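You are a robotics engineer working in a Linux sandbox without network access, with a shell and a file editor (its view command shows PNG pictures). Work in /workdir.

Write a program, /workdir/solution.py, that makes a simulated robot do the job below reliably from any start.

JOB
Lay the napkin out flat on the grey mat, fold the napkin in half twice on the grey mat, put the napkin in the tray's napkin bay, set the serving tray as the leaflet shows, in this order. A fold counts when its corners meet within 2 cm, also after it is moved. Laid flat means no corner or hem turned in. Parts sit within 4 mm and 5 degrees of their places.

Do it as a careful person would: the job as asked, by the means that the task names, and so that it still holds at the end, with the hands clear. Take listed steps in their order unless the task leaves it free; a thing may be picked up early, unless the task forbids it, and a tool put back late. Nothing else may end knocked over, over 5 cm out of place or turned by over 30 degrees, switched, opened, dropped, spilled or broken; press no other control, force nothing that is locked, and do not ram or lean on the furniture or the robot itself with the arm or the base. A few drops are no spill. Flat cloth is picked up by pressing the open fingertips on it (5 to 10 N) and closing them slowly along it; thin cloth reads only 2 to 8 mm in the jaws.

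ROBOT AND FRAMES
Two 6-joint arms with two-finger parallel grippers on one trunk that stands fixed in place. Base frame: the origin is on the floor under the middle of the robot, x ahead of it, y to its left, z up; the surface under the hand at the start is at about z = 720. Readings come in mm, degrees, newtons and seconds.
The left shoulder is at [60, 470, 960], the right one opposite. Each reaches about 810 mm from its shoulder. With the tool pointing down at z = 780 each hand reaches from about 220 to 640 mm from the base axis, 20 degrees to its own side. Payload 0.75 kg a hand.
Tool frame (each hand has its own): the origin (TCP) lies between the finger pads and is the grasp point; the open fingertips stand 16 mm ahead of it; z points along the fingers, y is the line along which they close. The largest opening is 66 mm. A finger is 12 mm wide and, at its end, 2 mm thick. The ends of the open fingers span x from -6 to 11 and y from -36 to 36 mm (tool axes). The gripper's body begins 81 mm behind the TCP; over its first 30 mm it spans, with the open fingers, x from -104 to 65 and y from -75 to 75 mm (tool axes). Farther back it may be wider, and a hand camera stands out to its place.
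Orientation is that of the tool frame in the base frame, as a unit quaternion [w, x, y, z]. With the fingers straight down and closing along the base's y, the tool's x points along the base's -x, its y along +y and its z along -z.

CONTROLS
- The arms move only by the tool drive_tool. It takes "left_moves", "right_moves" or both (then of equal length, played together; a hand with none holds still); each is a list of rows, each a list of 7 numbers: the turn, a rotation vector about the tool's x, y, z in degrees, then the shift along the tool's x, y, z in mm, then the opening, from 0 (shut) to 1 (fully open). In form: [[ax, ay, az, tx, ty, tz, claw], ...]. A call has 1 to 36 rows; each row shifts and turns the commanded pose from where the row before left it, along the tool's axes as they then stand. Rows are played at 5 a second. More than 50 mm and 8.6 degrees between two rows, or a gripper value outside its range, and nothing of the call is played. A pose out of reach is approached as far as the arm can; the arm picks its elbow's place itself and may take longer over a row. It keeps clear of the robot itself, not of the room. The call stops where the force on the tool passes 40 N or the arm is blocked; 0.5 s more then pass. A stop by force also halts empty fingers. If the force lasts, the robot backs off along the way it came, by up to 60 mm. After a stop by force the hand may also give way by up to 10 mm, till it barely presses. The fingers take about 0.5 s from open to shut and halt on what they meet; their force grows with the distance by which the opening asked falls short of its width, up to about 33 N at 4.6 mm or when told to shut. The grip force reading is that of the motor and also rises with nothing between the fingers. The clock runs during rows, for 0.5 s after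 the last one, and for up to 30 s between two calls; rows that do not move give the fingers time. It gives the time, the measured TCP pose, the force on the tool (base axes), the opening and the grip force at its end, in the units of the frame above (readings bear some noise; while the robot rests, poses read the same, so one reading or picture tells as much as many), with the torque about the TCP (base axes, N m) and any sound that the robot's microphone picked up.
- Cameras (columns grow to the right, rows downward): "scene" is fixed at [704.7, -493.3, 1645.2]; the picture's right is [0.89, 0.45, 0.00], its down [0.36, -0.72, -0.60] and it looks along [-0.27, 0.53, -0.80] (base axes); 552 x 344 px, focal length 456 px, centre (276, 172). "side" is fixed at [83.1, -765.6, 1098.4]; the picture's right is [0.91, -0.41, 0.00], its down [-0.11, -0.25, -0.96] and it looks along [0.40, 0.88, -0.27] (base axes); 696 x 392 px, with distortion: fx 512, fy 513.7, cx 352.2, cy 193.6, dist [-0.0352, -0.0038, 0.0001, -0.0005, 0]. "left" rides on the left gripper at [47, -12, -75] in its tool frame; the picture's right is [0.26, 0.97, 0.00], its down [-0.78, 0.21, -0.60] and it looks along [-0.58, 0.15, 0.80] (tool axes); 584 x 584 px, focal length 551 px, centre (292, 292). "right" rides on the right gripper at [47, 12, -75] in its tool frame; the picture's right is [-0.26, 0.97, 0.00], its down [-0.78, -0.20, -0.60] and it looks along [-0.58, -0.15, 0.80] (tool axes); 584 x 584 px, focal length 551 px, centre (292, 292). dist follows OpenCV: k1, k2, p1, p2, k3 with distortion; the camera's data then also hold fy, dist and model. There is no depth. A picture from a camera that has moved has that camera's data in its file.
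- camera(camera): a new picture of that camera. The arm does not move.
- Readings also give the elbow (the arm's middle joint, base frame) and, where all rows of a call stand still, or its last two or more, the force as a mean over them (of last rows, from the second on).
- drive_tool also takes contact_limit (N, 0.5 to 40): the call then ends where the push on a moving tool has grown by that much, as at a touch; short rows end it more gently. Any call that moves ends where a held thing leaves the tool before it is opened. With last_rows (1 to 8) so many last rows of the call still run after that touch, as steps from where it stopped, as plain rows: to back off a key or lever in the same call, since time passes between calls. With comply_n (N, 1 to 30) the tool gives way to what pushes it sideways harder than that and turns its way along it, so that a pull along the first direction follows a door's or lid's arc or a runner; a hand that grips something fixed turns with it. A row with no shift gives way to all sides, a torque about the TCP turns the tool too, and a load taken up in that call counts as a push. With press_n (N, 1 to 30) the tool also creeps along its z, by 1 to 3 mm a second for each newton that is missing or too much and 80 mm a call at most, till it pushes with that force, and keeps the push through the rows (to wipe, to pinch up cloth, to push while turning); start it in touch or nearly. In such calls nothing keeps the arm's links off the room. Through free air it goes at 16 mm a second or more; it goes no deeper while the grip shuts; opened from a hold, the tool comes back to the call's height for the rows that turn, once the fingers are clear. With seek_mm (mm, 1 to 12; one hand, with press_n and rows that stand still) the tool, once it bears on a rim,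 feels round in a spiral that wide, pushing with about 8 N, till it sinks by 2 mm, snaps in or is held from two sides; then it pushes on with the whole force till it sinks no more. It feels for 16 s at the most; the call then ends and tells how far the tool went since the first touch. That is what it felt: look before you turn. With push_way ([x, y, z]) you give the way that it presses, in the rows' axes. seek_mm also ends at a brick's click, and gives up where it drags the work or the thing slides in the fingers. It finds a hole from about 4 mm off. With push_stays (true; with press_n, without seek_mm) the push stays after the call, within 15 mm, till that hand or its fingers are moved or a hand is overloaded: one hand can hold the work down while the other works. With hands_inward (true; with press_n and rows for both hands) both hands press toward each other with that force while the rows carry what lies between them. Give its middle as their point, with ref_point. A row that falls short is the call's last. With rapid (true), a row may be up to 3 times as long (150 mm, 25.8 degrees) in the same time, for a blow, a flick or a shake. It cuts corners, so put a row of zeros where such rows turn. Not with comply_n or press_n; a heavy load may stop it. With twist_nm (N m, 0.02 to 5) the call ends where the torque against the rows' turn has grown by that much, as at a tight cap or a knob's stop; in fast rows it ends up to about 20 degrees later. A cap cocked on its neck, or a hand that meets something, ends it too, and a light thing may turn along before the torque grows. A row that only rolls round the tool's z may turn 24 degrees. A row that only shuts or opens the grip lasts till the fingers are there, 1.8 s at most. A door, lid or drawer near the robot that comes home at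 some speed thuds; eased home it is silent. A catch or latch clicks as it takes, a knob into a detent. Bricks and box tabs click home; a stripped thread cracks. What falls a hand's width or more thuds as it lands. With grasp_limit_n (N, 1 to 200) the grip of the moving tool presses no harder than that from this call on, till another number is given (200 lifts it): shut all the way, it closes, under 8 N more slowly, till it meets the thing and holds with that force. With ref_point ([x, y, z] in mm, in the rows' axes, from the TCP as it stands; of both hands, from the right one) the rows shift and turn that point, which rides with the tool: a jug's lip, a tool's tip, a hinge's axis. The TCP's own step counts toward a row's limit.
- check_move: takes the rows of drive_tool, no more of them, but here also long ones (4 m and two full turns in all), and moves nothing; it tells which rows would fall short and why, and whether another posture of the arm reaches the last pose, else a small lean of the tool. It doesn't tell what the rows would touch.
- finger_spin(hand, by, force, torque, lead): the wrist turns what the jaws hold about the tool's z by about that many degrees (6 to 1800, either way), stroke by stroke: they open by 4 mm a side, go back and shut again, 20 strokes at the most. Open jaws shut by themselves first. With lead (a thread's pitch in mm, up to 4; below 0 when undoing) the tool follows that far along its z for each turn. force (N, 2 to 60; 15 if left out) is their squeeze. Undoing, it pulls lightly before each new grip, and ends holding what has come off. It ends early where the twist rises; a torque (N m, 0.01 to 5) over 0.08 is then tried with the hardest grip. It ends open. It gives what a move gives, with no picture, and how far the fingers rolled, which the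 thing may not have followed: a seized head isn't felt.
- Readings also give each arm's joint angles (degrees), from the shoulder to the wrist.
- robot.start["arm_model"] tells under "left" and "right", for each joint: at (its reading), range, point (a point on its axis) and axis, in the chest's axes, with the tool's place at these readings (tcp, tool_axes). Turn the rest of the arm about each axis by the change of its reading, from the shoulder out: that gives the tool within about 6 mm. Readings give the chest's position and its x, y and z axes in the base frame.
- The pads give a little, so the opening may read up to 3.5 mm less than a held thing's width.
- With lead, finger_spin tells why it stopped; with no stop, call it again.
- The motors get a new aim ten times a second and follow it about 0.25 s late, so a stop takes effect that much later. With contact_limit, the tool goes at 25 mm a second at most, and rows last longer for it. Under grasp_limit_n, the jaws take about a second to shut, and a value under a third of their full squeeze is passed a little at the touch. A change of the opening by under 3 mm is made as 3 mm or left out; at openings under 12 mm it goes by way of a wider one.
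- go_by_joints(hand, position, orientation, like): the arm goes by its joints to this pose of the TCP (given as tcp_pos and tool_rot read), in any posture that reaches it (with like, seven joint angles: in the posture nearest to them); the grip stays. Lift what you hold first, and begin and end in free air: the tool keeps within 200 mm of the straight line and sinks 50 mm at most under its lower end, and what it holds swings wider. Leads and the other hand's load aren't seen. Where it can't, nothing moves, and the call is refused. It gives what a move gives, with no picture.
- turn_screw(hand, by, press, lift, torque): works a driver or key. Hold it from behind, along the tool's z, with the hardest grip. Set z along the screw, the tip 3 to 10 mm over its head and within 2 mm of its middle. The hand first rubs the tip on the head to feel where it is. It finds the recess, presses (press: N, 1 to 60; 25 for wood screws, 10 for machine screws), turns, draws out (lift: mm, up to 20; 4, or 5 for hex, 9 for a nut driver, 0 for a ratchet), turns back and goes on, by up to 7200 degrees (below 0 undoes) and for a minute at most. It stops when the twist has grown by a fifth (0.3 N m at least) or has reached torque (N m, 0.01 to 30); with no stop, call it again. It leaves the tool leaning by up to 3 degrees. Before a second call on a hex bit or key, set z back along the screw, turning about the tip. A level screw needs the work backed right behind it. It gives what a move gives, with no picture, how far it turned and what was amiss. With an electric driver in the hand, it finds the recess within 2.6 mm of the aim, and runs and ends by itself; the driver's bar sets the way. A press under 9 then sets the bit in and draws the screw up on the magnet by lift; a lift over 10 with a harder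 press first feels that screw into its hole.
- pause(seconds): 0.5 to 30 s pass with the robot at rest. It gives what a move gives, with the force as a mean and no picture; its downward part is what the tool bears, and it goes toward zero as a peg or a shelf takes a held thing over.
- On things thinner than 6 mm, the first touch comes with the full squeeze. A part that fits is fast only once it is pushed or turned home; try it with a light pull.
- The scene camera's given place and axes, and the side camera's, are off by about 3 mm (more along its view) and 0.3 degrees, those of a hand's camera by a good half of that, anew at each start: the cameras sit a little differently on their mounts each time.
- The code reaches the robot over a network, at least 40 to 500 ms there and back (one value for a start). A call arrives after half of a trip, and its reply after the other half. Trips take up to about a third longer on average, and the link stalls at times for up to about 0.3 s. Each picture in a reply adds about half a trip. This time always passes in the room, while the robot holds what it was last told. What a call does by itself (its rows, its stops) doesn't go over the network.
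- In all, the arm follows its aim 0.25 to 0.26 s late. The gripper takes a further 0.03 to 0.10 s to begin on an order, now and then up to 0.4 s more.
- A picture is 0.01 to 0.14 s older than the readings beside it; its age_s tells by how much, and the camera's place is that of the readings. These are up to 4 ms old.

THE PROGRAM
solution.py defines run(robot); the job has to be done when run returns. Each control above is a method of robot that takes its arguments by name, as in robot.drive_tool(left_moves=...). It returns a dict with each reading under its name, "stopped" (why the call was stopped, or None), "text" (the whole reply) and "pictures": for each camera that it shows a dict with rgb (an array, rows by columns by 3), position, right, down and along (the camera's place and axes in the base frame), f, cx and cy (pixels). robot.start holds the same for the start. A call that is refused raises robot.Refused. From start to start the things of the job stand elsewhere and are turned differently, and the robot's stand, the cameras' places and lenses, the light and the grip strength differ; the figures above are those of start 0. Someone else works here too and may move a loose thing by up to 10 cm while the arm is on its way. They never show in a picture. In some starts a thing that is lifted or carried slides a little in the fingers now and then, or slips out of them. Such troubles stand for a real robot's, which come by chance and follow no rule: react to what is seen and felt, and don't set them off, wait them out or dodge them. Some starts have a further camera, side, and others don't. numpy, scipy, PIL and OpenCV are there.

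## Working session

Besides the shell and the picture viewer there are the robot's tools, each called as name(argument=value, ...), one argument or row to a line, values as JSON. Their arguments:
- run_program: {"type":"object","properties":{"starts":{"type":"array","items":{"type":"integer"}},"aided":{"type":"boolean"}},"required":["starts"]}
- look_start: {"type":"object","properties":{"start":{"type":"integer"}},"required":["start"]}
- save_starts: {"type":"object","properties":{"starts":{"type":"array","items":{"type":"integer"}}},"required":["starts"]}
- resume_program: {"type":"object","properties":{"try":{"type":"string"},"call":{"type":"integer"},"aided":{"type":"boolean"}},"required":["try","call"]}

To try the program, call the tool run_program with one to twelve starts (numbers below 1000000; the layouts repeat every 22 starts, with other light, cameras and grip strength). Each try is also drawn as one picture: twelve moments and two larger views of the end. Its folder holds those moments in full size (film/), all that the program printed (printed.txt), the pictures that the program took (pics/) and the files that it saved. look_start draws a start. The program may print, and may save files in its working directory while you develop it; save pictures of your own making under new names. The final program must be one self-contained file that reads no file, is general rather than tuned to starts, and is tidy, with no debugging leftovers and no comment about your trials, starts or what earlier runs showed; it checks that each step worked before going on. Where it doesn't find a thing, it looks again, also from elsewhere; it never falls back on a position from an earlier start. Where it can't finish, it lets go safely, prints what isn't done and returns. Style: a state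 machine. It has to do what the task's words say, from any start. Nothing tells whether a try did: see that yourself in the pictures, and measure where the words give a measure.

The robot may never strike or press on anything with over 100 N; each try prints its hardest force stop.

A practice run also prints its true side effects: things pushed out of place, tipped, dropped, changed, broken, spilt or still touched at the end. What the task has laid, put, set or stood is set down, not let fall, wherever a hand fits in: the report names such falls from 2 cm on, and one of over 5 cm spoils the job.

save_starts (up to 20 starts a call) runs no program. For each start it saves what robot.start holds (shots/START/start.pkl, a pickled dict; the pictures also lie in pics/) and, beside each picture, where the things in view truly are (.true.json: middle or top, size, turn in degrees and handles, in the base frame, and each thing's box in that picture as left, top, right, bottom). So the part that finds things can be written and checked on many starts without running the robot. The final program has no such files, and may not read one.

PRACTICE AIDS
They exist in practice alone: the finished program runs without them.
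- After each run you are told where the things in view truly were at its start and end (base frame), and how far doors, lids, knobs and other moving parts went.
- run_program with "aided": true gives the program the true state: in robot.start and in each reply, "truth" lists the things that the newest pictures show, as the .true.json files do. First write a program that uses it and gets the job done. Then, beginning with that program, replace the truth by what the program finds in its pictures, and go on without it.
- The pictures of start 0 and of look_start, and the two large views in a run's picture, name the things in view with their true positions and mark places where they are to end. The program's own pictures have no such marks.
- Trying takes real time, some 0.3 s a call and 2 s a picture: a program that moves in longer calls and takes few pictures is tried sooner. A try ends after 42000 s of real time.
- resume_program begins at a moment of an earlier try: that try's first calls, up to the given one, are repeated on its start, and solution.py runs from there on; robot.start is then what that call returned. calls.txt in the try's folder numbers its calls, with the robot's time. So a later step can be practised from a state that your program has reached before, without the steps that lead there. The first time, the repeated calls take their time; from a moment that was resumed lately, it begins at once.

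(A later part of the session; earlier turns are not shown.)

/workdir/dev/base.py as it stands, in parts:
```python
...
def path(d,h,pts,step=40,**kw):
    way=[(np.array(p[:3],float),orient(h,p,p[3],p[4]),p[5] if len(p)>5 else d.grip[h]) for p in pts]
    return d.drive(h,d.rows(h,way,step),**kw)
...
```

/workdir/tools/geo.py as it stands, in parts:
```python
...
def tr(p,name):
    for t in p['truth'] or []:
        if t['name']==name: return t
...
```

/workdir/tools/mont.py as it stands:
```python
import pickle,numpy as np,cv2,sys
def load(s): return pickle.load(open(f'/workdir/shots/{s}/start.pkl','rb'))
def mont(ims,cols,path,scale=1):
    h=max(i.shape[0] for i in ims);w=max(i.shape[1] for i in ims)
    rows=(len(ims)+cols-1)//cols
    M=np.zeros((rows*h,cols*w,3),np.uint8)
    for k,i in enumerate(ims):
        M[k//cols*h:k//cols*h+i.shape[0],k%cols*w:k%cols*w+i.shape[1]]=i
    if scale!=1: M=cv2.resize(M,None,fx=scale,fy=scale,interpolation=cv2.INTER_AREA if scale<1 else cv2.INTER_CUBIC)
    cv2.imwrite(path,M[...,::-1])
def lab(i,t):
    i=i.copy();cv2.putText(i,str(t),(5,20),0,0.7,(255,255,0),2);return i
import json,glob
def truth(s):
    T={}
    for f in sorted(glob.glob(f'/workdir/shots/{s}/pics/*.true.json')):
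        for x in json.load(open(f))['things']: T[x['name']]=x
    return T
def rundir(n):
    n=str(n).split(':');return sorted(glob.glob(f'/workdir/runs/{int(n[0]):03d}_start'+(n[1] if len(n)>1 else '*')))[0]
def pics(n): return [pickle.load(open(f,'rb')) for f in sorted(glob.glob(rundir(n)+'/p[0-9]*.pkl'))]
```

```bash
cd /workdir && cat src/d_cloth_sight.py src/h_job.py src/z_dev.py dev/main.py
```

```text
# ------------------------------------------------------- seeing the napkin

NAPKIN = 372.0      # length of a hem
CHECK = NAPKIN / 12.5   # period of its pattern


def redness(rgb):
    r, g, b = np.moveaxis(rgb / (rgb.sum(-1, keepdims=True) + 40), -1, 0)
    return r - g - 1.6 * np.abs(g - b - 0.004) - np.maximum(g - b - 0.025, 0)


def checks(red):
    """The red checks of the napkin and the pink ones that adjoin them."""
    pink = cv2.morphologyEx((red > 0.028).astype(np.uint8), cv2.MORPH_OPEN, disc(3))
    strong = cv2.morphologyEx((red > 0.085).astype(np.uint8), cv2.MORPH_OPEN, disc(3))
    _, labels = cv2.connectedComponents(pink)
    return np.isin(labels, np.unique(labels[(strong > 0) & (pink > 0)])).astype(np.uint8)


def outline_in(view, distance):
    """Where a picture shows the napkin (1), something else (0) or nothing that can be told (-1)."""
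    per_mm = view.focal[0] / distance
    mask = cv2.morphologyEx(checks(redness(balanced(view))), cv2.MORPH_CLOSE, disc(24 * per_mm))
    mask = cv2.dilate(mask, disc(6 * per_mm)).astype(np.int8)
    mask[view.free() == 0] = -1
    return mask


def sample(image, pixels, outside):
    u = np.round(pixels).astype(int)
    inside = (u >= 0).all(-1) & (u < image.shape[1::-1]).all(-1)
    return np.where(inside, image[np.where(inside, u[..., 1], 0), np.where(inside, u[..., 0], 0)], outside)


def red_stripe(view, spot, way):
    """How far that way from a spot the middle of the nearest red stripe lies."""
    steps, rows = np.arange(-44.0, 45.0), np.arange(-30.0, 31.0, 2)[:, None]
    red = view.shows(redness(balanced(view)), spot + rows[..., None] * np.cross(way, UP) + steps[:, None] * way)
    weights = np.isfinite(red) * np.cos(steps / 90 * np.pi) ** 2 * np.cos(rows / 64 * np.pi) + 1e-9
    red = np.clip(np.nan_to_num(red), 0, 0.25)
    wave = ((red - np.average(red, 1, weights, keepdims=True)) * weights).sum(0) @ np.exp(-2j * np.pi / CHECK * steps)
    return -CHECK * np.angle(wave) / (2 * np.pi)


def arch_mouth(view, spot, way):
    """The shadow under an arch in a hem that runs across that way, close by the spot."""
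    points = spot + np.arange(-26.0, 17.0)[:, None, None] * way + np.arange(-28.0, 29.0)[:, None] * np.cross(way, UP)
    light = cv2.GaussianBlur(np.nan_to_num(view.shows(view.rgb[..., 0], points), nan=255), (0, 0), 3)
    log('   mouth', points.reshape(-1, 3)[light.argmin()] - spot, round(light.min() / np.median(light[0]), 2))  #D
    if light.min() > 0.8 * np.median(light[0]):
        raise Trouble("the hem did not rise")
    return points.reshape(-1, 3)[light.argmin()]


def relief(views, points):
    """How high over a grid of points the views agree best on the pattern."""
    images, heights, misfits = [np.log(balanced(view) + 20) for view in views], np.arange(-4.0, 40), []
    with warnings.catch_warnings(action="ignore"):
        for height in heights:
            layers = np.array([view.shows(image, points + height * UP) for view, image in zip(views, images)])
            layers -= np.nanmean(layers + 0 * layers.sum(0), (1, 2), keepdims=True)
            misfits.append(cv2.GaussianBlur(np.fmin(np.sqrt(np.nanvar(layers, 0, ddof=1).sum(-1)), 0.3), (0, 0), 2))
    return ndimage.median_filter(heights[np.argmin(misfits, 0)], 5)


class Hanging:
    """The lower end of the hanging napkin, carved out by its outlines in several views."""

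    def __init__(self, views, grip):
        self.views = views
        self.masks = [outline_in(view, norm(view.eye[:2] - grip[:2])) for view in views]
        span = np.arange(-170, 171, 4.0)
        grid = np.stack(np.meshgrid(grip[0] + span, grip[1] + span, np.arange(max(grip[2] - 600, TABLE + 40), grip[2] - 80, 4.0),
                                    indexing="ij"), -1)
        votes = np.array([sample(mask, view.project(grid), -1) for view, mask in zip(views, self.masks)])
        labels, _ = ndimage.label((votes != 0).all(0) & ((votes > 0).sum(0) >= 2), np.ones((3, 3, 3)))
        sizes = np.bincount(labels.ravel(), minlength=2)[1:]
        log('   voxels', sorted(sizes)[-3:])  #D
        if sizes.max() < 200:
            raise Trouble("the napkin is not seen hanging from the hand")
        self.tip = self.lowest(grid[np.isin(labels, 1 + np.flatnonzero(sizes > 0.05 * sizes.max()))])
        # Seen edge-on, the very tip is too thin to show, so one view may miss it.
        self.tip = self.lowest(grid[(norm(grid - self.tip) < 38) & ((votes > 0).sum(0) >= 2)])
        self.sure = all(sample(mask, view.project(self.tip - 12 * UP), -1) >= 0 for view, mask in zip(views, self.masks))

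    @staticmethod
    def lowest(points):
        points = points[points[:, 2] < points[:, 2].min() + 3]
        return points[np.argmin(norm(points - np.median(points, 0)))] + UP

    def section(self, height):
        """The middle of the napkin that far above its tip, and the way from there to one of its hems."""
        middle = self.tip
        for level in np.linspace(0, height, int(height / 6) + 1)[1:]:
            middle = at(middle, self.tip[2] + level)
            acrosses, middles, halves = [], [], []
            steps = np.arange(-level * 1.5 - 15, level * 1.5 + 15)
            for view, mask in zip(self.views, self.masks):
                across = unit(np.cross(UP, middle - view.eye))
                runs, count = ndimage.label(sample(mask, view.project(middle + steps[:, None] * across), -1) > 0)
                if count:
                    run = steps[runs == runs[runs > 0][np.argmin(np.abs(steps[runs > 0]))]]
                    acrosses.append(across[:2])
                    middles.append(run.mean())
                    halves.append(max(np.ptp(run) / 2 - 3, 0))
            if len(acrosses) < 2:
                raise Trouble("the napkin's tip is not seen clearly")
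            middle = middle + at(np.linalg.lstsq(acrosses, middles, rcond=None)[0], 0)
        ways = np.array([heading(a) for a in range(0, 180, 3)])
        shares = np.abs(ways[:, :2] @ np.transpose(acrosses))
        lengths = np.minimum(shares @ halves / (shares ** 2).sum(1), 1.1 * height)
        best = np.argmin(norm(shares * lengths[:, None] - halves))
        return middle, ways[best] * lengths[best]


class Lying:
    """The outline and pattern of the napkin where it lies, from views above it."""

    def __init__(self, views, level=TABLE + 1):
        self.level, points = level, plan(level)
        images = [balanced(view) for view in views]
        self.red = mosaic(views, map(redness, images), points)
        pink, strong = (cv2.morphologyEx((self.red > least).astype(np.uint8), cv2.MORPH_OPEN, disc(3))
                        for least in (0.026, 0.085))
        pink &= cv2.dilate(strong, disc(44 / CELL))
        labels, _ = ndimage.label(cv2.morphologyEx(pink, cv2.MORPH_CLOSE, disc(34 / CELL)))
        sizes = np.bincount(labels.ravel(), minlength=2)[1:] * CELL ** 2
        if sizes.max() < 0.04 * NAPKIN ** 2:
            raise Trouble("the napkin is not seen")
        self.mask = self.with_white_checks(labels == 1 + sizes.argmax(), mosaic(views, [rgb.min(-1) for rgb in images], points))
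        self.share = self.mask.sum() * CELL ** 2 / NAPKIN ** 2
        self.points = points[self.mask]
        self.outline = points[self.mask & ~ndimage.binary_erosion(self.mask)]
        self.hidden = points[self.mask & ndimage.binary_dilation(np.isnan(self.red), iterations=3)]
        middle, size, yaw = cv2.minAreaRect(self.outline[:, :2].astype(np.float32))
        self.frame = Frame(middle, wrap(yaw, 90), np.array(size if abs(wrap(yaw, 180)) < 45 else size[::-1]) + CELL)

    @staticmethod
    def with_white_checks(mask, light):
        """Add the light patches on the border of the coloured checks, unless they reach far out as the table does."""
        gap = ndimage.distance_transform_edt(~mask) * CELL
        ring = (gap > 14) & (gap < 30) & np.isfinite(light)
        total, weight = (cv2.GaussianBlur(np.where(ring, layer, 0).astype(np.float32), (0, 0), 10 / CELL) for layer in (light, 1))
        patches, _ = ndimage.label((gap > 0) & (light * weight > 1.3 * total))
        mask = mask | ~np.isin(patches, [0, *np.unique(patches[gap > 20])])
        labels, _ = ndimage.label(cv2.morphologyEx(mask.astype(np.uint8), cv2.MORPH_OPEN, disc(3)))
        return ndimage.binary_fill_holes(labels == 1 + np.bincount(labels.ravel())[1:].argmax())

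    def depth(self, spots):
        """How far inside the outline the spots lie."""
        cells = np.moveaxis(np.asarray(spots)[..., :2] - PLAN_CORNER, -1, 0) / CELL
        return ndimage.map_coordinates(ndimage.distance_transform_edt(self.mask) * CELL, cells.reshape(2, -1), order=1)

    def stripes(self, spot, yaws, reach=36.0):
        """Strength and phase, as complex numbers, of the stripes that cross each yaw round a spot."""
        offsets, red = self.points - at(spot, self.level), np.nan_to_num(np.clip(self.red[self.mask], 0, 0.25))
        near = norm(offsets) < reach
        weights = np.cos(norm(offsets[near]) / reach * np.pi / 2)
        red = (red[near] - np.average(red[near], weights=weights)) * weights / weights.sum()
        return np.exp(-2j * np.pi / CHECK * np.array([heading(yaw) for yaw in yaws]) @ offsets[near].T) @ red

    def corner(self, outward):
        """The corner that points about that way: its place, the ways of its hems and how much is cut off it."""
        point = self.outline[np.argmax(self.outline @ heading(outward))]
        near = self.points[norm(self.points - point) < 50]
        inward = bearing(near.mean(0) - point)
        yaws = inward - 45 + np.arange(-30.0, 31.0)
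        strength = np.abs(self.stripes(near.mean(0), yaws)) + np.abs(self.stripes(near.mean(0), yaws + 90))
        hems = np.array([heading(yaws[strength.argmax()] + angle) for angle in (0, 90)])
        place = at((np.min(near @ hems.T, 0) - CELL / 2) @ hems, self.level)
        return place, hems, norm(self.outline - place).min()

    def corners(self):
        """What corner() tells, for all four in the order of the frame's."""
        return [np.array(values) for values in zip(*[self.corner(self.frame.yaw + angle) for angle in (-135, -45, 45, 135)])]

    def align(self, yaw):
        """Take the side that is nearest to that yaw for the frame's x axis."""
        quarters = round((yaw - self.frame.yaw) / 90)
        self.frame = Frame(self.frame.middle, self.frame.yaw + 90 * quarters, np.roll(self.frame.size, quarters))
        return self.frame


# ------------------------------------------------------------------ the job

# For each pair of survey pictures and each hand: place, lean and yaw.
SURVEY = [(((300, 330, 1080), -10, -30), ((230, -280, 1050), -5, 10)),
          (((250, 170, 1060), 0, 10), ((330, -330, 1020), -15, 60)),
          (((430, 330, 980), -15, -95), ((260, -170, 940), 5, -20)),
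          (((330, 110, 940), 15, -40), ((470, -330, 960), 0, 110)),
          (((300, 420, 1150), -15, -5), ((300, -40, 1030), 5, 20)),
          (((480, 380, 1200), -25, 100), ((380, -60, 930), 25, 70)),
          (((400, 30, 960), 20, 0), ((300, -400, 1000), 0, 30)),
          (((480, 120, 1000), 10, -130), ((380, -330, 900), 15, 40))]

# Where the job goes on after a trouble in each state.
FALLBACK = dict(survey="survey", find_napkin="find_napkin", lift_napkin="find_napkin", pass_tip="take_hem", take_hem="take_hem",
                lay_double="take_hem", take_neighbour="lift_napkin", lay_flat="take_hem", spread="lift_napkin",
                hand_over_hem="spread", pinch_hem="spread", fold_first="spread", settle_strip="lift_napkin", take_end="settle_strip",
                fold_second="settle_strip", check_square="lift_napkin", open_flap="check_square", stow="check_square", check_bay="lift_napkin",
                find_parts="find_parts", choose_way="find_parts", aim_at_seat="find_parts", take_part="find_parts",
                carry_part="put_back", seat_part="put_back", stand_part="put_back", put_back="find_parts",
                check_part="find_parts", press_cap="find_parts", check_tray="find_parts")
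# How often these states are tried before the napkin is taken up anew.
TRIES = dict(pass_tip=8, take_hem=12, spread=3, settle_strip=4, check_square=7)


class Job(NapkinSteps, TraySteps):
    """The state machine."""

    def __init__(self, body):
        self.body, self.left, self.right = body, body.left, body.right
        self.tray = self.mat = self.napkin_place = None
        self.napkin_yaw = 0.0
        self.troubles, self.fallback, self.visits = 0, "survey", Counter()
        self.missed, self.wanted = np.zeros(3), None
        self.parts = all_parts()

    @property
    def bay(self):
        return Frame(self.tray.place(-40, 0), self.tray.yaw, (232, 250))

    def survey(self):
        """Look at the table from many sides, calibrate the arms by it and find the tray and the mat."""
        body, views = self.body, []
        for left, right in SURVEY:
            body.go_both([self.left.aim(*left, JAW)], [self.right.aim(*right, JAW)], speed=240)
            views += [body.view(arm) for arm in body.arms]
        miss, rays = calibrate(body.arms, views)
        if miss > 0.6 or min(rays) < 100:
            raise Trouble("the hands' pictures do not fit together")
        self.tray, self.mat = find_tray(views), find_mat(views)
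        self.napkin_place = Lying(views, TABLE + 25).frame.middle
        body.move({arm: [arm.aim((490, 190 * arm.side, 960), 20)] for arm in body.arms})
        for arm in body.arms:
            body.feel_friction(arm)
        return "lift_napkin"

    def free_hands(self, keeper=None):
        """Set down what the hands hold, but for the keeper, and raise them."""
        body = self.body
        for arm in body.arms:
            if arm is keeper:
                continue
            if arm.holds and not keeper:
                out = at(arm.place - arm.shoulder, 0)
                spot = arm.shoulder + unit(out) * min(norm(out), 710)
                if arm.place[2] > TABLE + 250:
                    spot = arm.within_reach(420, 700 if arm is self.right else 400)
                body.go(arm, (at(spot, min(arm.place[2], TABLE + 60)), None, None), speed=130)
            body.grip(arm, JAW, 2)
            body.go(arm, arm.aim(at(arm.place + [0, 60 * arm.side, 0], max(arm.place[2], TABLE + 200)), 40))

    def recover(self):
        """Make ready for the state that follows a trouble."""
        holder = next((arm for arm in self.body.arms if arm.holds), None)
        if self.fallback == "put_back" and self.part.is_in(self.move[0]):
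            return self.fallback
        if self.fallback in ("find_parts", "put_back"):
            for arm in self.body.arms:
                if arm.opening == 0:
                    self.body.grip(arm, min(arm.width + 14, JAW), 2)
            return "find_parts"
        if self.fallback == "take_hem" and holder:
            self.free_hands(holder)
            self.body.go(holder, holder.aim(at(holder.place, max(holder.place[2], TABLE + 300)), 70))
            return self.fallback
        self.free_hands()
        return "lift_napkin" if self.fallback == "take_hem" else self.fallback

    def run(self, state="survey"):
        while state and self.troubles <= O('troubles', 40):
            _D.state = state; _D.tag = ''; save_state(self, state); log(f'== {state} t={_D.now} real={time.time() - _D.t0:.0f}')  #D
            if state == O('until', None) and _D.calls > _D.begun: return  #D
            self.visits[state] += 1
            if self.visits[state] > TRIES.get(state, np.inf):
                log('!!', state, 'too often')  #D
                self.troubles, self.fallback, state = self.troubles + 1, "lift_napkin", "recover"
            try:
                state = getattr(self, state)()
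            except (Trouble, self.body.robot.Refused) as trouble:
                print(f"{state}: {trouble}")
                log('!!', state, trouble)  #D
                self.troubles, self.fallback, state = self.troubles + 1, FALLBACK.get(state, self.fallback), "recover"


# ==== development only ====
import pickle, time, os, io, json, traceback
np.set_printoptions(suppress=True, precision=1, linewidth=220)
class _D: n = 0; truth = {}; t0 = time.time(); now = 0; last = None; tag = ''; calls = 0; variant = 0; opt = {}; state = ''
class _Spy:
    def __init__(s, robot):
        s._r = robot; s.start = robot.start; s.Refused = robot.Refused; _D.last = robot.start; _D.t0 = time.time()
        for t in robot.start.get('truth') or []: _D.truth[t['name']] = t
    def __getattr__(s, name):
        f = getattr(s._r, name)
        def call(**kw):
            if time.time() - _D.t0 > O('real', 2400): raise SystemError('out of real time')
            _D.calls += 1; r = f(**kw)
            for t in r.get('truth') or []: _D.truth[t['name']] = t
            if 'time' in r: _D.now = r['time']; _D.last = r
            open('text.txt','a').write(f'--- {_D.calls} {name} {[(k,len(v) if isinstance(v,list) else v) for k,v in kw.items()]}\n'+r.get('text','')+'\n')
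            for k in r:
                if 'out of reach' in k: log('   SHORT', k[:10], r[k])
            if r.get('stopped'): log('   STOP', name, r['stopped'][:110])
            if name == 'camera':
                p = dict(r['pictures'][kw['camera']])
                p.update(cam=kw['camera'], tag=_D.tag, state=_D.state, truth=r.get('truth'), calls=_D.calls, cal={a.name: (a.offsets, a.mount) for a in _D.body.arms},
                         read={k: v for k, v in _D.last.items() if k not in ('pictures', 'text', 'truth', 'arm_model')})
                pickle.dump(p, open(f'p{_D.n:03d}.pkl', 'wb')); _D.n += 1
            return r
        return call
def log(*a):
    with open('log.txt', 'a') as f: print(f'[{_D.calls}]', *a, file=f)
def dev_body(robot):
    if 'arm_model' not in robot.start: robot.start['arm_model'] = pickle.load(open('/workdir/shots/0/start.pkl', 'rb'))['arm_model']
    _D.body = Body(_Spy(robot)); return _D.body
def show(arm, tag=''):
    p = arm.place; lean, yaw, side = arm.stance(*arm.pose); yaw += arm.azimuth(p)
    log(tag, arm.name, p, f'lean {lean:.1f} side {side:.1f} yaw {yaw:.1f} w {arm.width}', 'F', arm.force)
def pic(b, cam, tag=''):
    _D.tag = tag; v = b.view(cam); _D.tag = ''; return v
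def corners(): return np.array(_D.truth['napkin']['own_corners'], float)
def gaps():
    c = corners(); return [int(norm(c[i] - c[j])) for i, j in ((0, 1), (1, 2), (2, 3), (3, 0), (0, 2), (1, 3))]
def nap(tag='', look=True):
    if not _D.truth: return
    if look and O('side', 0): pic(_D.body, 'side', tag + '_s')
    if look: pic(_D.body, 'scene', tag)
    t = _D.truth.get('napkin')
    if t: log(tag, 'NAP', corners().astype(int).tolist(), 'open', t['lies_open'], 'top', t['top_z'], 'gaps', gaps())
def rel(tag, way):
    if not _D.truth: return
    c = corners(); c = (c - c.mean(0)) @ np.array([np.cross(way, UP), way, UP]).T
    log('   rel', tag, '(crease,way,up)', np.round(c).astype(int).tolist())
def off(part, foot):
    t = _D.truth.get(part.name)
    return '' if t is None or foot is None else foot - np.array(t['centre']) + part.height / 2 * UP
def seat_error(part):
    t, tray = _D.truth.get(part.name), _D.truth.get('serving tray')
    if t is None: return ''
    if part.is_cap: base = np.array(_D.truth[part.seat.name]['centre']) + part.seat.height / 2 * UP
    else: base = Frame(tray['centre'], tray['yaw'] + 90, (1, 1)).place(WELLS_X, part.seat, TRAY_TOP)
    return 'TRUE', np.array(t['centre']) - part.height / 2 * UP - base, 'tilt', t['tilt'], tray['centre'][:2]
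def start_no(): return int(os.getcwd().split('start')[-1].split('_')[0])
class _P(pickle.Pickler):
    def persistent_id(s, o):
        if isinstance(o, Arm): return ('arm', o.name)
        if isinstance(o, Body): return ('body',)
        if globals().get(type(o).__name__) is type(o) and type(o).__module__ == Arm.__module__: return ('obj', type(o).__name__, o.__dict__)
class _U(pickle.Unpickler):
    def persistent_load(s, k):
        if k[0] == 'arm': return getattr(_D.body, k[1])
        if k[0] == 'body': return _D.body
        o = object.__new__(globals()[k[1]]); o.__dict__.update(k[2]); return o
def save_state(job, name):
    arms = [(a.offsets, a.mount, a.command, a.opening, a.lag, a.slack, a.friction) for a in _D.body.arms]
    _P(open(f's{_D.calls:04d}_{name}.pkl', 'wb')).dump((name, _D.calls, arms, {k: v for k, v in job.__dict__.items()}, _D.truth))
def fix_shapes(job):
    new = all_parts()
    for a, b in zip(new, job.parts): a.foot, a.seated, a.setter, a.pressed = b.foot, b.seated, getattr(b, 'setter', None), getattr(b, 'pressed', b.seated or a.pressed)
    if getattr(job, 'part', None): job.part = next(p for p in new if p.name == job.part.name)
    job.parts = new
def load_state(job, path):
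    name, _D.calls, arms, d, truth = _U(open(path, 'rb')).load(); job.__dict__.update(d); fix_shapes(job); _D.truth = {**truth, **_D.truth}
    for a, v in zip(_D.body.arms, arms): a.offsets, a.mount, a.command, a.opening, a.lag, a.slack, a.friction = (*v, *[np.zeros(6), np.ones(6)][len(v) - 5:])
    return name
def order():
    """options of this run; resumed runs take theirs in turn from the queue"""
    plan = json.load(open('/workdir/plan.json')); opt = dict(plan.get('all', {}))
    if _D.first['time'] > 1:
        for n, o in enumerate(plan['queue']):
            if o['start'] != start_no(): continue
            try: os.mkdir(f'/workdir/var/{n}'); opt.update(o); break
            except FileExistsError: pass
        else: raise SystemError('no order')
    return opt
def O(key, default): return _D.opt.get(key, default)
def V(key, *values): return _D.opt.get(key, values[(start_no() // 22 + _D.variant) % len(values)])
def hangs(job, tag='hang'):
    if not _D.truth: return
    nap(tag); c = corners(); a = unit(at(job.left.tips - job.right.tips, 0))
    log('      along/across/down', np.round((c - job.left.tips) @ np.array([a, np.cross(a, UP), -UP]).T).astype(int).tolist())
def peek(job, frame):
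    c = frame.place(frame.size[0] / 2 - 10, 10 - frame.size[1] / 2); left = job.left
    try:
        job.body.go(left, left.overlooking(c, 190), speed=230); pic(job.body, left, 'close!')
        for a, e in ((0, 35), (20, 35), (40, 35), (20, 45), (50, 45)):
            stop = left.sighting(c + 200 * (heading(frame.yaw + a) * np.cos(np.radians(e)) + UP * np.sin(np.radians(e))), c)
            if stop and stop[0][2] > TABLE + 35: job.body.go(left, (stop[0] + 60 * UP, stop[1], JAW), stop, speed=230); pic(job.body, left, 'low!'); job.body.go(left, (stop[0] + 90 * UP, None, JAW)); break
    except Trouble as t: log('   peek', t)
def order():
    """options of this run; resumed runs take theirs in turn from the queue"""
    plan = json.load(open('/workdir/plan.json')); opt = dict(plan.get('all', {}))
    if _D.first['time'] > 1:
        for n, o in enumerate(plan['queue']):
            if o['start'] != start_no(): continue
            try: os.mkdir(f'/workdir/var/{n}'); opt.update(o); break
            except FileExistsError: pass
        else: raise SystemError('no order')
    return opt
def O(key, default): return _D.opt.get(key, default)
def run(robot):
    _D.first = dict(robot.start); _D.opt = order(); job = Job(dev_body(robot)); state = 'survey'
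    if 'state' in _D.opt: state = load_state(job, _D.opt['state']); state = O('begin', state); job.troubles = 0
    _D.begun = _D.calls; log('options', _D.opt)
    try: job.run(state)
    except Exception: log(traceback.format_exc()); print(traceback.format_exc()[-40:])
    log(f'== end t={_D.now} real={time.time() - _D.t0:.0f}')
```

```bash
cd /workdir && cat tools/tag.py tools/f1.py tools/geo.py; python3 tools/f1.py 214; ls runs | sed 's/_start.*//' | uniq -c | awk '{printf "%s:%s ", $2,$1}'
```

```text
"""tag.py RUN state tag N half cols [centre]: crop of every picture with that tag, round the napkin (or a centre)"""
import sys,re;sys.path.insert(0,'/workdir/tools')
from geo import *
import warnings;warnings.simplefilter('ignore')
S=lib();run,st,tags,N,half,cols=sys.argv[1],sys.argv[2],sys.argv[3].split(),int(sys.argv[4]),int(sys.argv[5]),int(sys.argv[6]);ims=[]
only=run.split(':')[1].split(',') if ':' in run else None;run=run.split(':')[0]
for d in sorted(glob.glob(f'/workdir/runs/{run}_start*'),key=lambda d:int(d.split('start')[1])):
    s=d.split('start')[1]
    if only and s not in only: continue
    for p in pics(f'{run}:{s}'):
        if p['tag'] in tags and p['state'] in st.split():
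            n=tr(p,'napkin');v=mkview(S,p);im=marked(S,p)
            if half:
                c=np.array(eval(sys.argv[7]) if len(sys.argv)>7 else n['centre'] if n else (450,300,750),float);u=v.project(c);r=half*v.focal[0]/np.linalg.norm(c-v.eye)
                im=cv2.warpAffine(p['rgb'],np.array([[N/2/r,0,N/2-u[0]*N/2/r],[0,N/2/r,N/2-u[1]*N/2/r]]),(N,N),flags=cv2.INTER_CUBIC)
                for k,w in enumerate(v.project(np.array(n['own_corners'])) if n else []):
                    w=(w-u)*N/2/r+N/2;cv2.circle(im,(int(w[0]),int(w[1])),3,(0,255,255),1)
            else: im=cv2.resize(im,(N,N),interpolation=cv2.INTER_AREA)
            cv2.putText(im,f"{s} [{p['calls']}] {p['tag']}",(3,N-6),0,0.45,(255,255,0),1);ims.append(im)
mont(ims,cols,'/workdir/view/m.png')
"""f1.py RUN: first-fold numbers"""
import sys,re,glob,json,numpy as np
for d in sorted(glob.glob(f'/workdir/runs/{sys.argv[1]}_start*'),key=lambda d:int(d.split('start')[1])):
    out='';st=''
    for l in open(d+'/log.txt'):
        m=re.search(r'== (\w+)',l)
        if m:
            st=m[1]
            if st=='hand_over_hem': out+=f"\n{d.split('start')[1]:>3} {l.split()[0]}";seen=0
            continue
        if st not in('hand_over_hem','pinch_hem','fold_first','settle_strip'): continue
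        if 'line off' in l: out+=' off '+l.split()[-1]
        if ' pinch [' in l: out+=' w'+re.search(r' w (\S+)',l)[1]
        if 'closed' in l: out+=' R'+re.search(r' w (\S+)',l)[1]+' |'
        if 'corners' in l: out+=' hem '+l.split()[-1]
        if ' span ' in l: out+=' span '+l.split()[2]
        if '!!' in l: out+=' !!'+l.split(None,3)[3].strip()
        m=re.search(r'\] +(\w+) NAP (\[\[.*?\]\])',l)
        if m and m[1] in('hang','laid','seen') and st in('fold_first','settle_strip') and not seen:
            c=np.array(json.loads(m[2]),float);o=np.argsort(c[:,1]+0.4*c[:,0]);r,q=sorted(o[:2]),sorted(o[2:])
            if (r[0]-q[0])%2==0: q=q[::-1]
            a=c[q].mean(0)-c[r].mean(0);a[2]=0;a/=np.linalg.norm(a);B=np.array([a,np.cross(a,[0,0,1]),[0,0,1]])
            g=[np.round(B@(c[k[0]]-c[k[1]])).astype(int) for k in(r,q)]
            out+=f" {m[1]} "+(f"dz R{g[0][2]} L{g[1][2]}" if m[1]=='hang' else f"R{g[0][:2].tolist()} L{g[1][:2].tolist()}");seen=m[1]=='seen'
    print(out,end='')
print()
import sys;sys.path.insert(0,'/workdir/tools')
from mont import *
from scipy.spatial.transform import Rotation as Rot
from scipy.optimize import least_squares
np.set_printoptions(suppress=True,precision=2,linewidth=200)
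def camR(p):
    R=np.array([p['right'],p['down'],p['along']]).T
    u,_,vt=np.linalg.svd(R); return u@vt
def proj(p,X,R=None,C=None):
    R=camR(p) if R is None else R; C=p['position'] if C is None else C
    c=(np.atleast_2d(X)-C)@R
    x=c[:,:2]/c[:,2:]
    if 'dist' in p:
        k=p['dist'];r2=(x**2).sum(1,keepdims=True);x=x*(1+k[0]*r2+k[1]*r2**2)
    return x*[p['f'],p.get('fy',p['f'])]+[p['cx'],p['cy']]
def circ(c,r,n=40):
    a=np.linspace(0,2*np.pi,n);return np.c_[c[0]+r*np.cos(a),c[1]+r*np.sin(a),np.full(n,c[2])]
def trayT(t):
    a=np.radians(t['yaw']+90);R=np.array([[np.cos(a),-np.sin(a),0],[np.sin(a),np.cos(a),0],[0,0,1]])
    return lambda X:np.atleast_2d(X)@R.T+[t['centre'][0],t['centre'][1],0]
def draw(im,p,X,col=(0,255,255),R=None,C=None,s=1):
    R_=camR(p) if R is None else R; C_=p['position'] if C is None else C
    if (((X-C_)@R_)[:,2]<10).any(): return
    u=proj(p,X,R,C)
    cv2.polylines(im,[np.round((u*s-0.5)*16).astype(np.int32)],False,col,1,cv2.LINE_AA,4)
def overlay(p,T,R=None,C=None):
    im=p['rgb'].copy();f=trayT(T['serving tray'])
    rect=np.array([[-165,-135,740],[165,-135,740],[165,135,740],[-165,135,740],[-165,-135,740.]])
    for i in range(4): draw(im,p,f(np.linspace(rect[i],rect[i+1],2)),R=R,C=C)
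    for k,r,z in [('salt pot',22,766),('oregano pot',22,766),('pepper pot',22,766),('oil cruet',11,815),('blue lid',22,728),('green lid',22,728),('black lid',22,728),('yellow stopper',11.5,744)]:
        draw(im,p,circ([*T[k]['centre'][:2],z],r),R=R,C=C)
    return im
def ortho(p,x0,x1,y0,y1,z,res=1.0,f=None,R=None,C=None):
    xs=np.arange(x1,x0,-res);ys=np.arange(y1,y0,-res)
    X=np.stack([*np.meshgrid(xs,ys,indexing='ij'),np.full((len(xs),len(ys)),float(z))],-1).reshape(-1,3)
    if f: X=f(X)
    u=(proj(p,X,R,C)-0.5).reshape(len(xs),len(ys),2).astype(np.float32)
    return cv2.remap(p['rgb'],u[...,0],u[...,1],cv2.INTER_CUBIC)
def grid(im,x1,y1,res,step=50):
    im=im.copy()
    for x in np.arange(np.floor(x1/step)*step,x1-im.shape[0]*res,-step):
        r=int((x1-x)/res);cv2.line(im,(0,r),(12,r),(0,255,255),1);cv2.putText(im,str(int(x)),(14,r+4),0,0.4,(0,255,255),1)
    for y in np.arange(np.floor(y1/step)*step,y1-im.shape[1]*res,-step):
        r=int((y1-y)/res);cv2.line(im,(r,0),(r,12),(0,255,255),1);cv2.putText(im,str(int(y)),(r-10,24),0,0.4,(0,255,255),1)
    return im
import types
def lib():
    m=types.ModuleType('lib'); src=''.join(open(f).read() for f in sorted(glob.glob('/workdir/src/[a-y]_*.py')))
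    m.log=print; exec(compile(src,'lib','exec'),m.__dict__); return m
_model=load(0)['arm_model']
def mkview(S,p):
    arm=None
    if p['cam'] in('left','right'):
        st=dict(p['read']);st['arm_model']=_model
        arm=S.Arm(p['cam'],st)
        if 'cal' in p: arm.offsets,arm.mount=p['cal'][p['cam']]
    return S.View(p['cam'],p,arm)
def tr(p,name):
    for t in p['truth'] or []:
        if t['name']==name: return t
def marked(S,p):
    v=mkview(S,p);im=p['rgb'].copy();n=tr(p,'napkin')
    if n:
        for k,u in enumerate(v.project(np.array(n['own_corners']))):
            if abs(u).max()<3000:
                cv2.circle(im,tuple(int(x) for x in u),6,(0,255,255),1);cv2.putText(im,str(k),(int(u[0])+7,int(u[1])),0,0.5,(0,255,255),1)
    return im
def vortho(v,x0,x1,y0,y1,z=721,res=1.0):
    xs=np.arange(x1,x0,-res);ys=np.arange(y1,y0,-res)
    X=np.stack([*np.meshgrid(xs,ys,indexing='ij'),np.full((len(xs),len(ys)),float(z))],-1)
    u=v.project(X).astype(np.float32)
    return cv2.remap(v.rgb,u[...,0],u[...,1],cv2.INTER_CUBIC)
def topview(S,p,box=(250,750,0,600),res=1.0):
    im=grid(vortho(mkview(S,p),*box,721,res),box[1],box[3],res);n=tr(p,'napkin')
    if n:
        for k,c in enumerate(n['own_corners']):
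            u=(int((box[3]-c[1])/res),int((box[1]-c[0])/res));cv2.circle(im,u,4,(0,255,255),1);cv2.putText(im,str(k),(u[0]+5,u[1]),0,0.5,(0,255,255),1)
    return im
import re
def survey(S,s,run=101):
    P=pics(f'{run}:{s}'); txt=open(rundir(f'{run}:{s}')+'/printed.txt').read(); L=[l for l in txt.splitlines() if l.startswith('[')]
    cal={n:[np.array(json.loads(x)) for x in re.findall(r'\[.*?\]',l)] for n,l in zip(('left','right'),L)}
    T={}
    for p in P:
        p['cal']=cal
        for t in p['truth']: T[t['name']]=t
    return [mkview(S,p) for p in P if p['cam']!='scene'],T

 44 [139] off -2.6 w2.0 R3.1 | hem 364 off -9.1 w2.0 hang dz R37 L-4 span 313 laid R[-19, -47] L[-20, -5] seen R[-18, -50] L[-21, -1] !!too often
 44 [513] off -3.2 w2.0 R1.7 | hem 308 off -1.2 w2.7
 45 [220] off -0.9 w3.4 R2.0 | hem 355 off 10.6 w0.0 !!the fingers did not get hold of the cloth
 45 [340] off -0.0 w2.8 R2.0 | hem 328 off -3.4 w2.0 hang dz R4 L-66 span 318 laid R[-31, 5] L[-32, 76] seen R[-28, 4] L[-31, 76] !!too often
 46 [162] off -1.6 w2.2 R2.2 | hem 376 off -1.5 w2.2 hang dz R-15 L-6 span 317 laid R[-13, 12] L[-10, -2] seen R[-16, 11] L[-11, 0]
 47 [174] off 0.2 w2.3 R1.9 | hem 378 off -2.4 w2.3 hang dz R-15 L19 span 318 laid R[-17, 14] L[-6, -42] seen R[-17, 14] L[-5, -39]
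 48 [206] off -1.9 w2.2 R1.9 | hem 368 off -2.7 w2.2 hang dz R-2 L0 span 312 laid R[8, 3] L[7, 2] seen R[7, 5] L[6, 3]
 49 [131] off -2.5 w1.9 R2.1 | hem 374 off -3.2 w1.7 hang dz R-24 L-4 span 314 laid R[-27, 14] L[-9, -4] seen R[-24, 13] L[-8, -4]
 72 [149] off -2.7 w2.4 R2.0 | hem 374 off -3.5 w2.4 hang dz R-9 L-6 span 312 laid R[-2, 8] L[-10, 0] seen R[-2, 8] L[-11, 3]
 73 [199] off 0.9 w1.9 R1.9 | hem 357 off 3.8 w2.2 hang dz R0 L2 span 330 laid R[-6, 7] L[0, 2] seen R[-2, 8] L[0, 2]
 74 [233] off -5.2 w1.8 R2.0 | hem 380 off -1.0 w2.3 hang dz R-13 L-5 span 313 laid R[-29, 11] L[-18, 3] seen R[-28, 10] L[-18, 3] !!too often
 76 [398] off -2.8 w2.2
 77 [142] off -1.4 w2.1 R2.1 | hem 356 off -8.1 w2.1 hang dz R-5 L-6 span 313 laid R[-13, -60] L[-17, 5] seen R[-11, -62] L[-18, 5] !!too often
 77 [441] off -6.4 w2.1 R2.9 | hem 335 off 6.3 w2.1 hang dz R-10 L-69 span 315 laid R[14, -5] L[-22, 69] seen R[11, -6] L[-22, 64]
003:1 004:1 005:1 006:1 007:1 008:1 009:1 010:3 011:1 012:1 013:1 014:1 015:1 016:1 017:1 018:1 019:1 020:1 021:1 022:3 023:3 024:1 025:1 026:3 027:1 028:1 029:1 030:1 031:1 032:1 033:1 034:1 035:1 036:1 037:1 038:1 039:1 040:1 041:1 042:1 043:1 044:1 045:1 046:1 047:1 048:1 049:1 050:1 051:1 052:1 053:1 054:1 055:1 056:1 057:1 058:1 059:1 060:1 061:1 062:1 063:1 064:1 065:1 066:1 067:1 068:1 069:1 070:1 071:1 072:1 073:1 074:1 075:1 076:1 077:1 078:1 079:1 080:1 081:1 082:1 083:1 084:1 085:1 086:1 087:1 088:1 089:1 090:1 091:1 092:1 093:1 094:1 095:1 096:1 097:1 098:1 099:1 100:1 101:11 102:3 103:5 104:1 105:1 106:1 107:1 108:12 109:10 110:10 111:1 112:1 113:1 114:1 115:1 116:1 117:1 118:1 119:1 120:1 121:1 122:1 123:1 124:1 125:1 126:1 127:1 128:1 129:1 130:1 131:1 132:1 133:1 134:1 135:1 136:1 137:1 138:1 139:1 140:1 141:1 142:1 143:1 144:1 145:1 146:1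 147:1 148:1 149:1 150:1 151:1 152:1 153:1 154:1 155:1 156:1 157:1 158:1 159:1 160:1 161:1 162:1 163:1 164:1 165:1 166:1 167:1 168:6 169:1 170:1 171:3 172:1 173:1 174:1 175:1 176:10 177:1 178:1 179:1 180:1 181:1 182:1 183:1 184:1 185:1 186:1 187:1 188:1 189:1 190:1 191:1 192:12 193:1 194:1 195:1 196:1 197:1 198:1 199:1 200:1 201:1 202:1 203:1 204:1 205:1 206:1 207:1 208:1 209:1 210:1 211:1 212:1 213:1 214:12 215:4 
```

```bash
cd /workdir && python3 tools/tag.py 214:44,74,77,48 "hand_over_hem fold_first" "offered hang laid free" 380 300 4 "(450,330,780)"; python3 - <<'E'
import sys;sys.path.insert(0,'/workdir/tools')
from geo import *
P=pics('214:48')
print([t for t in P[-1]['truth']][:1]); 
for p in P[::-1]:
    if tr(p,'napkin'): print(tr(p,'napkin'));break
E
```

```text
[{'name': 'napkin', 'centre': [424.0, -54.0, 729.0], 'corners': [[510.0, -149.0, 730.0], [526.0, 45.0, 727.0], [342.0, 57.0, 727.0], [329.0, -146.0, 731.0]], 'top_z': 743.0, 'own_corners': [[526.0, 45.0, 727.0], [490.0, 34.0, 731.0], [493.0, 26.0, 730.0], [527.0, 39.0, 726.0]], 'lies_open': 0.29}]
{'name': 'napkin', 'centre': [424.0, -54.0, 729.0], 'corners': [[510.0, -149.0, 730.0], [526.0, 45.0, 727.0], [342.0, 57.0, 727.0], [329.0, -146.0, 731.0]], 'top_z': 743.0, 'own_corners': [[526.0, 45.0, 727.0], [490.0, 34.0, 731.0], [493.0, 26.0, 730.0], [527.0, 39.0, 726.0]], 'lies_open': 0.29}
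```

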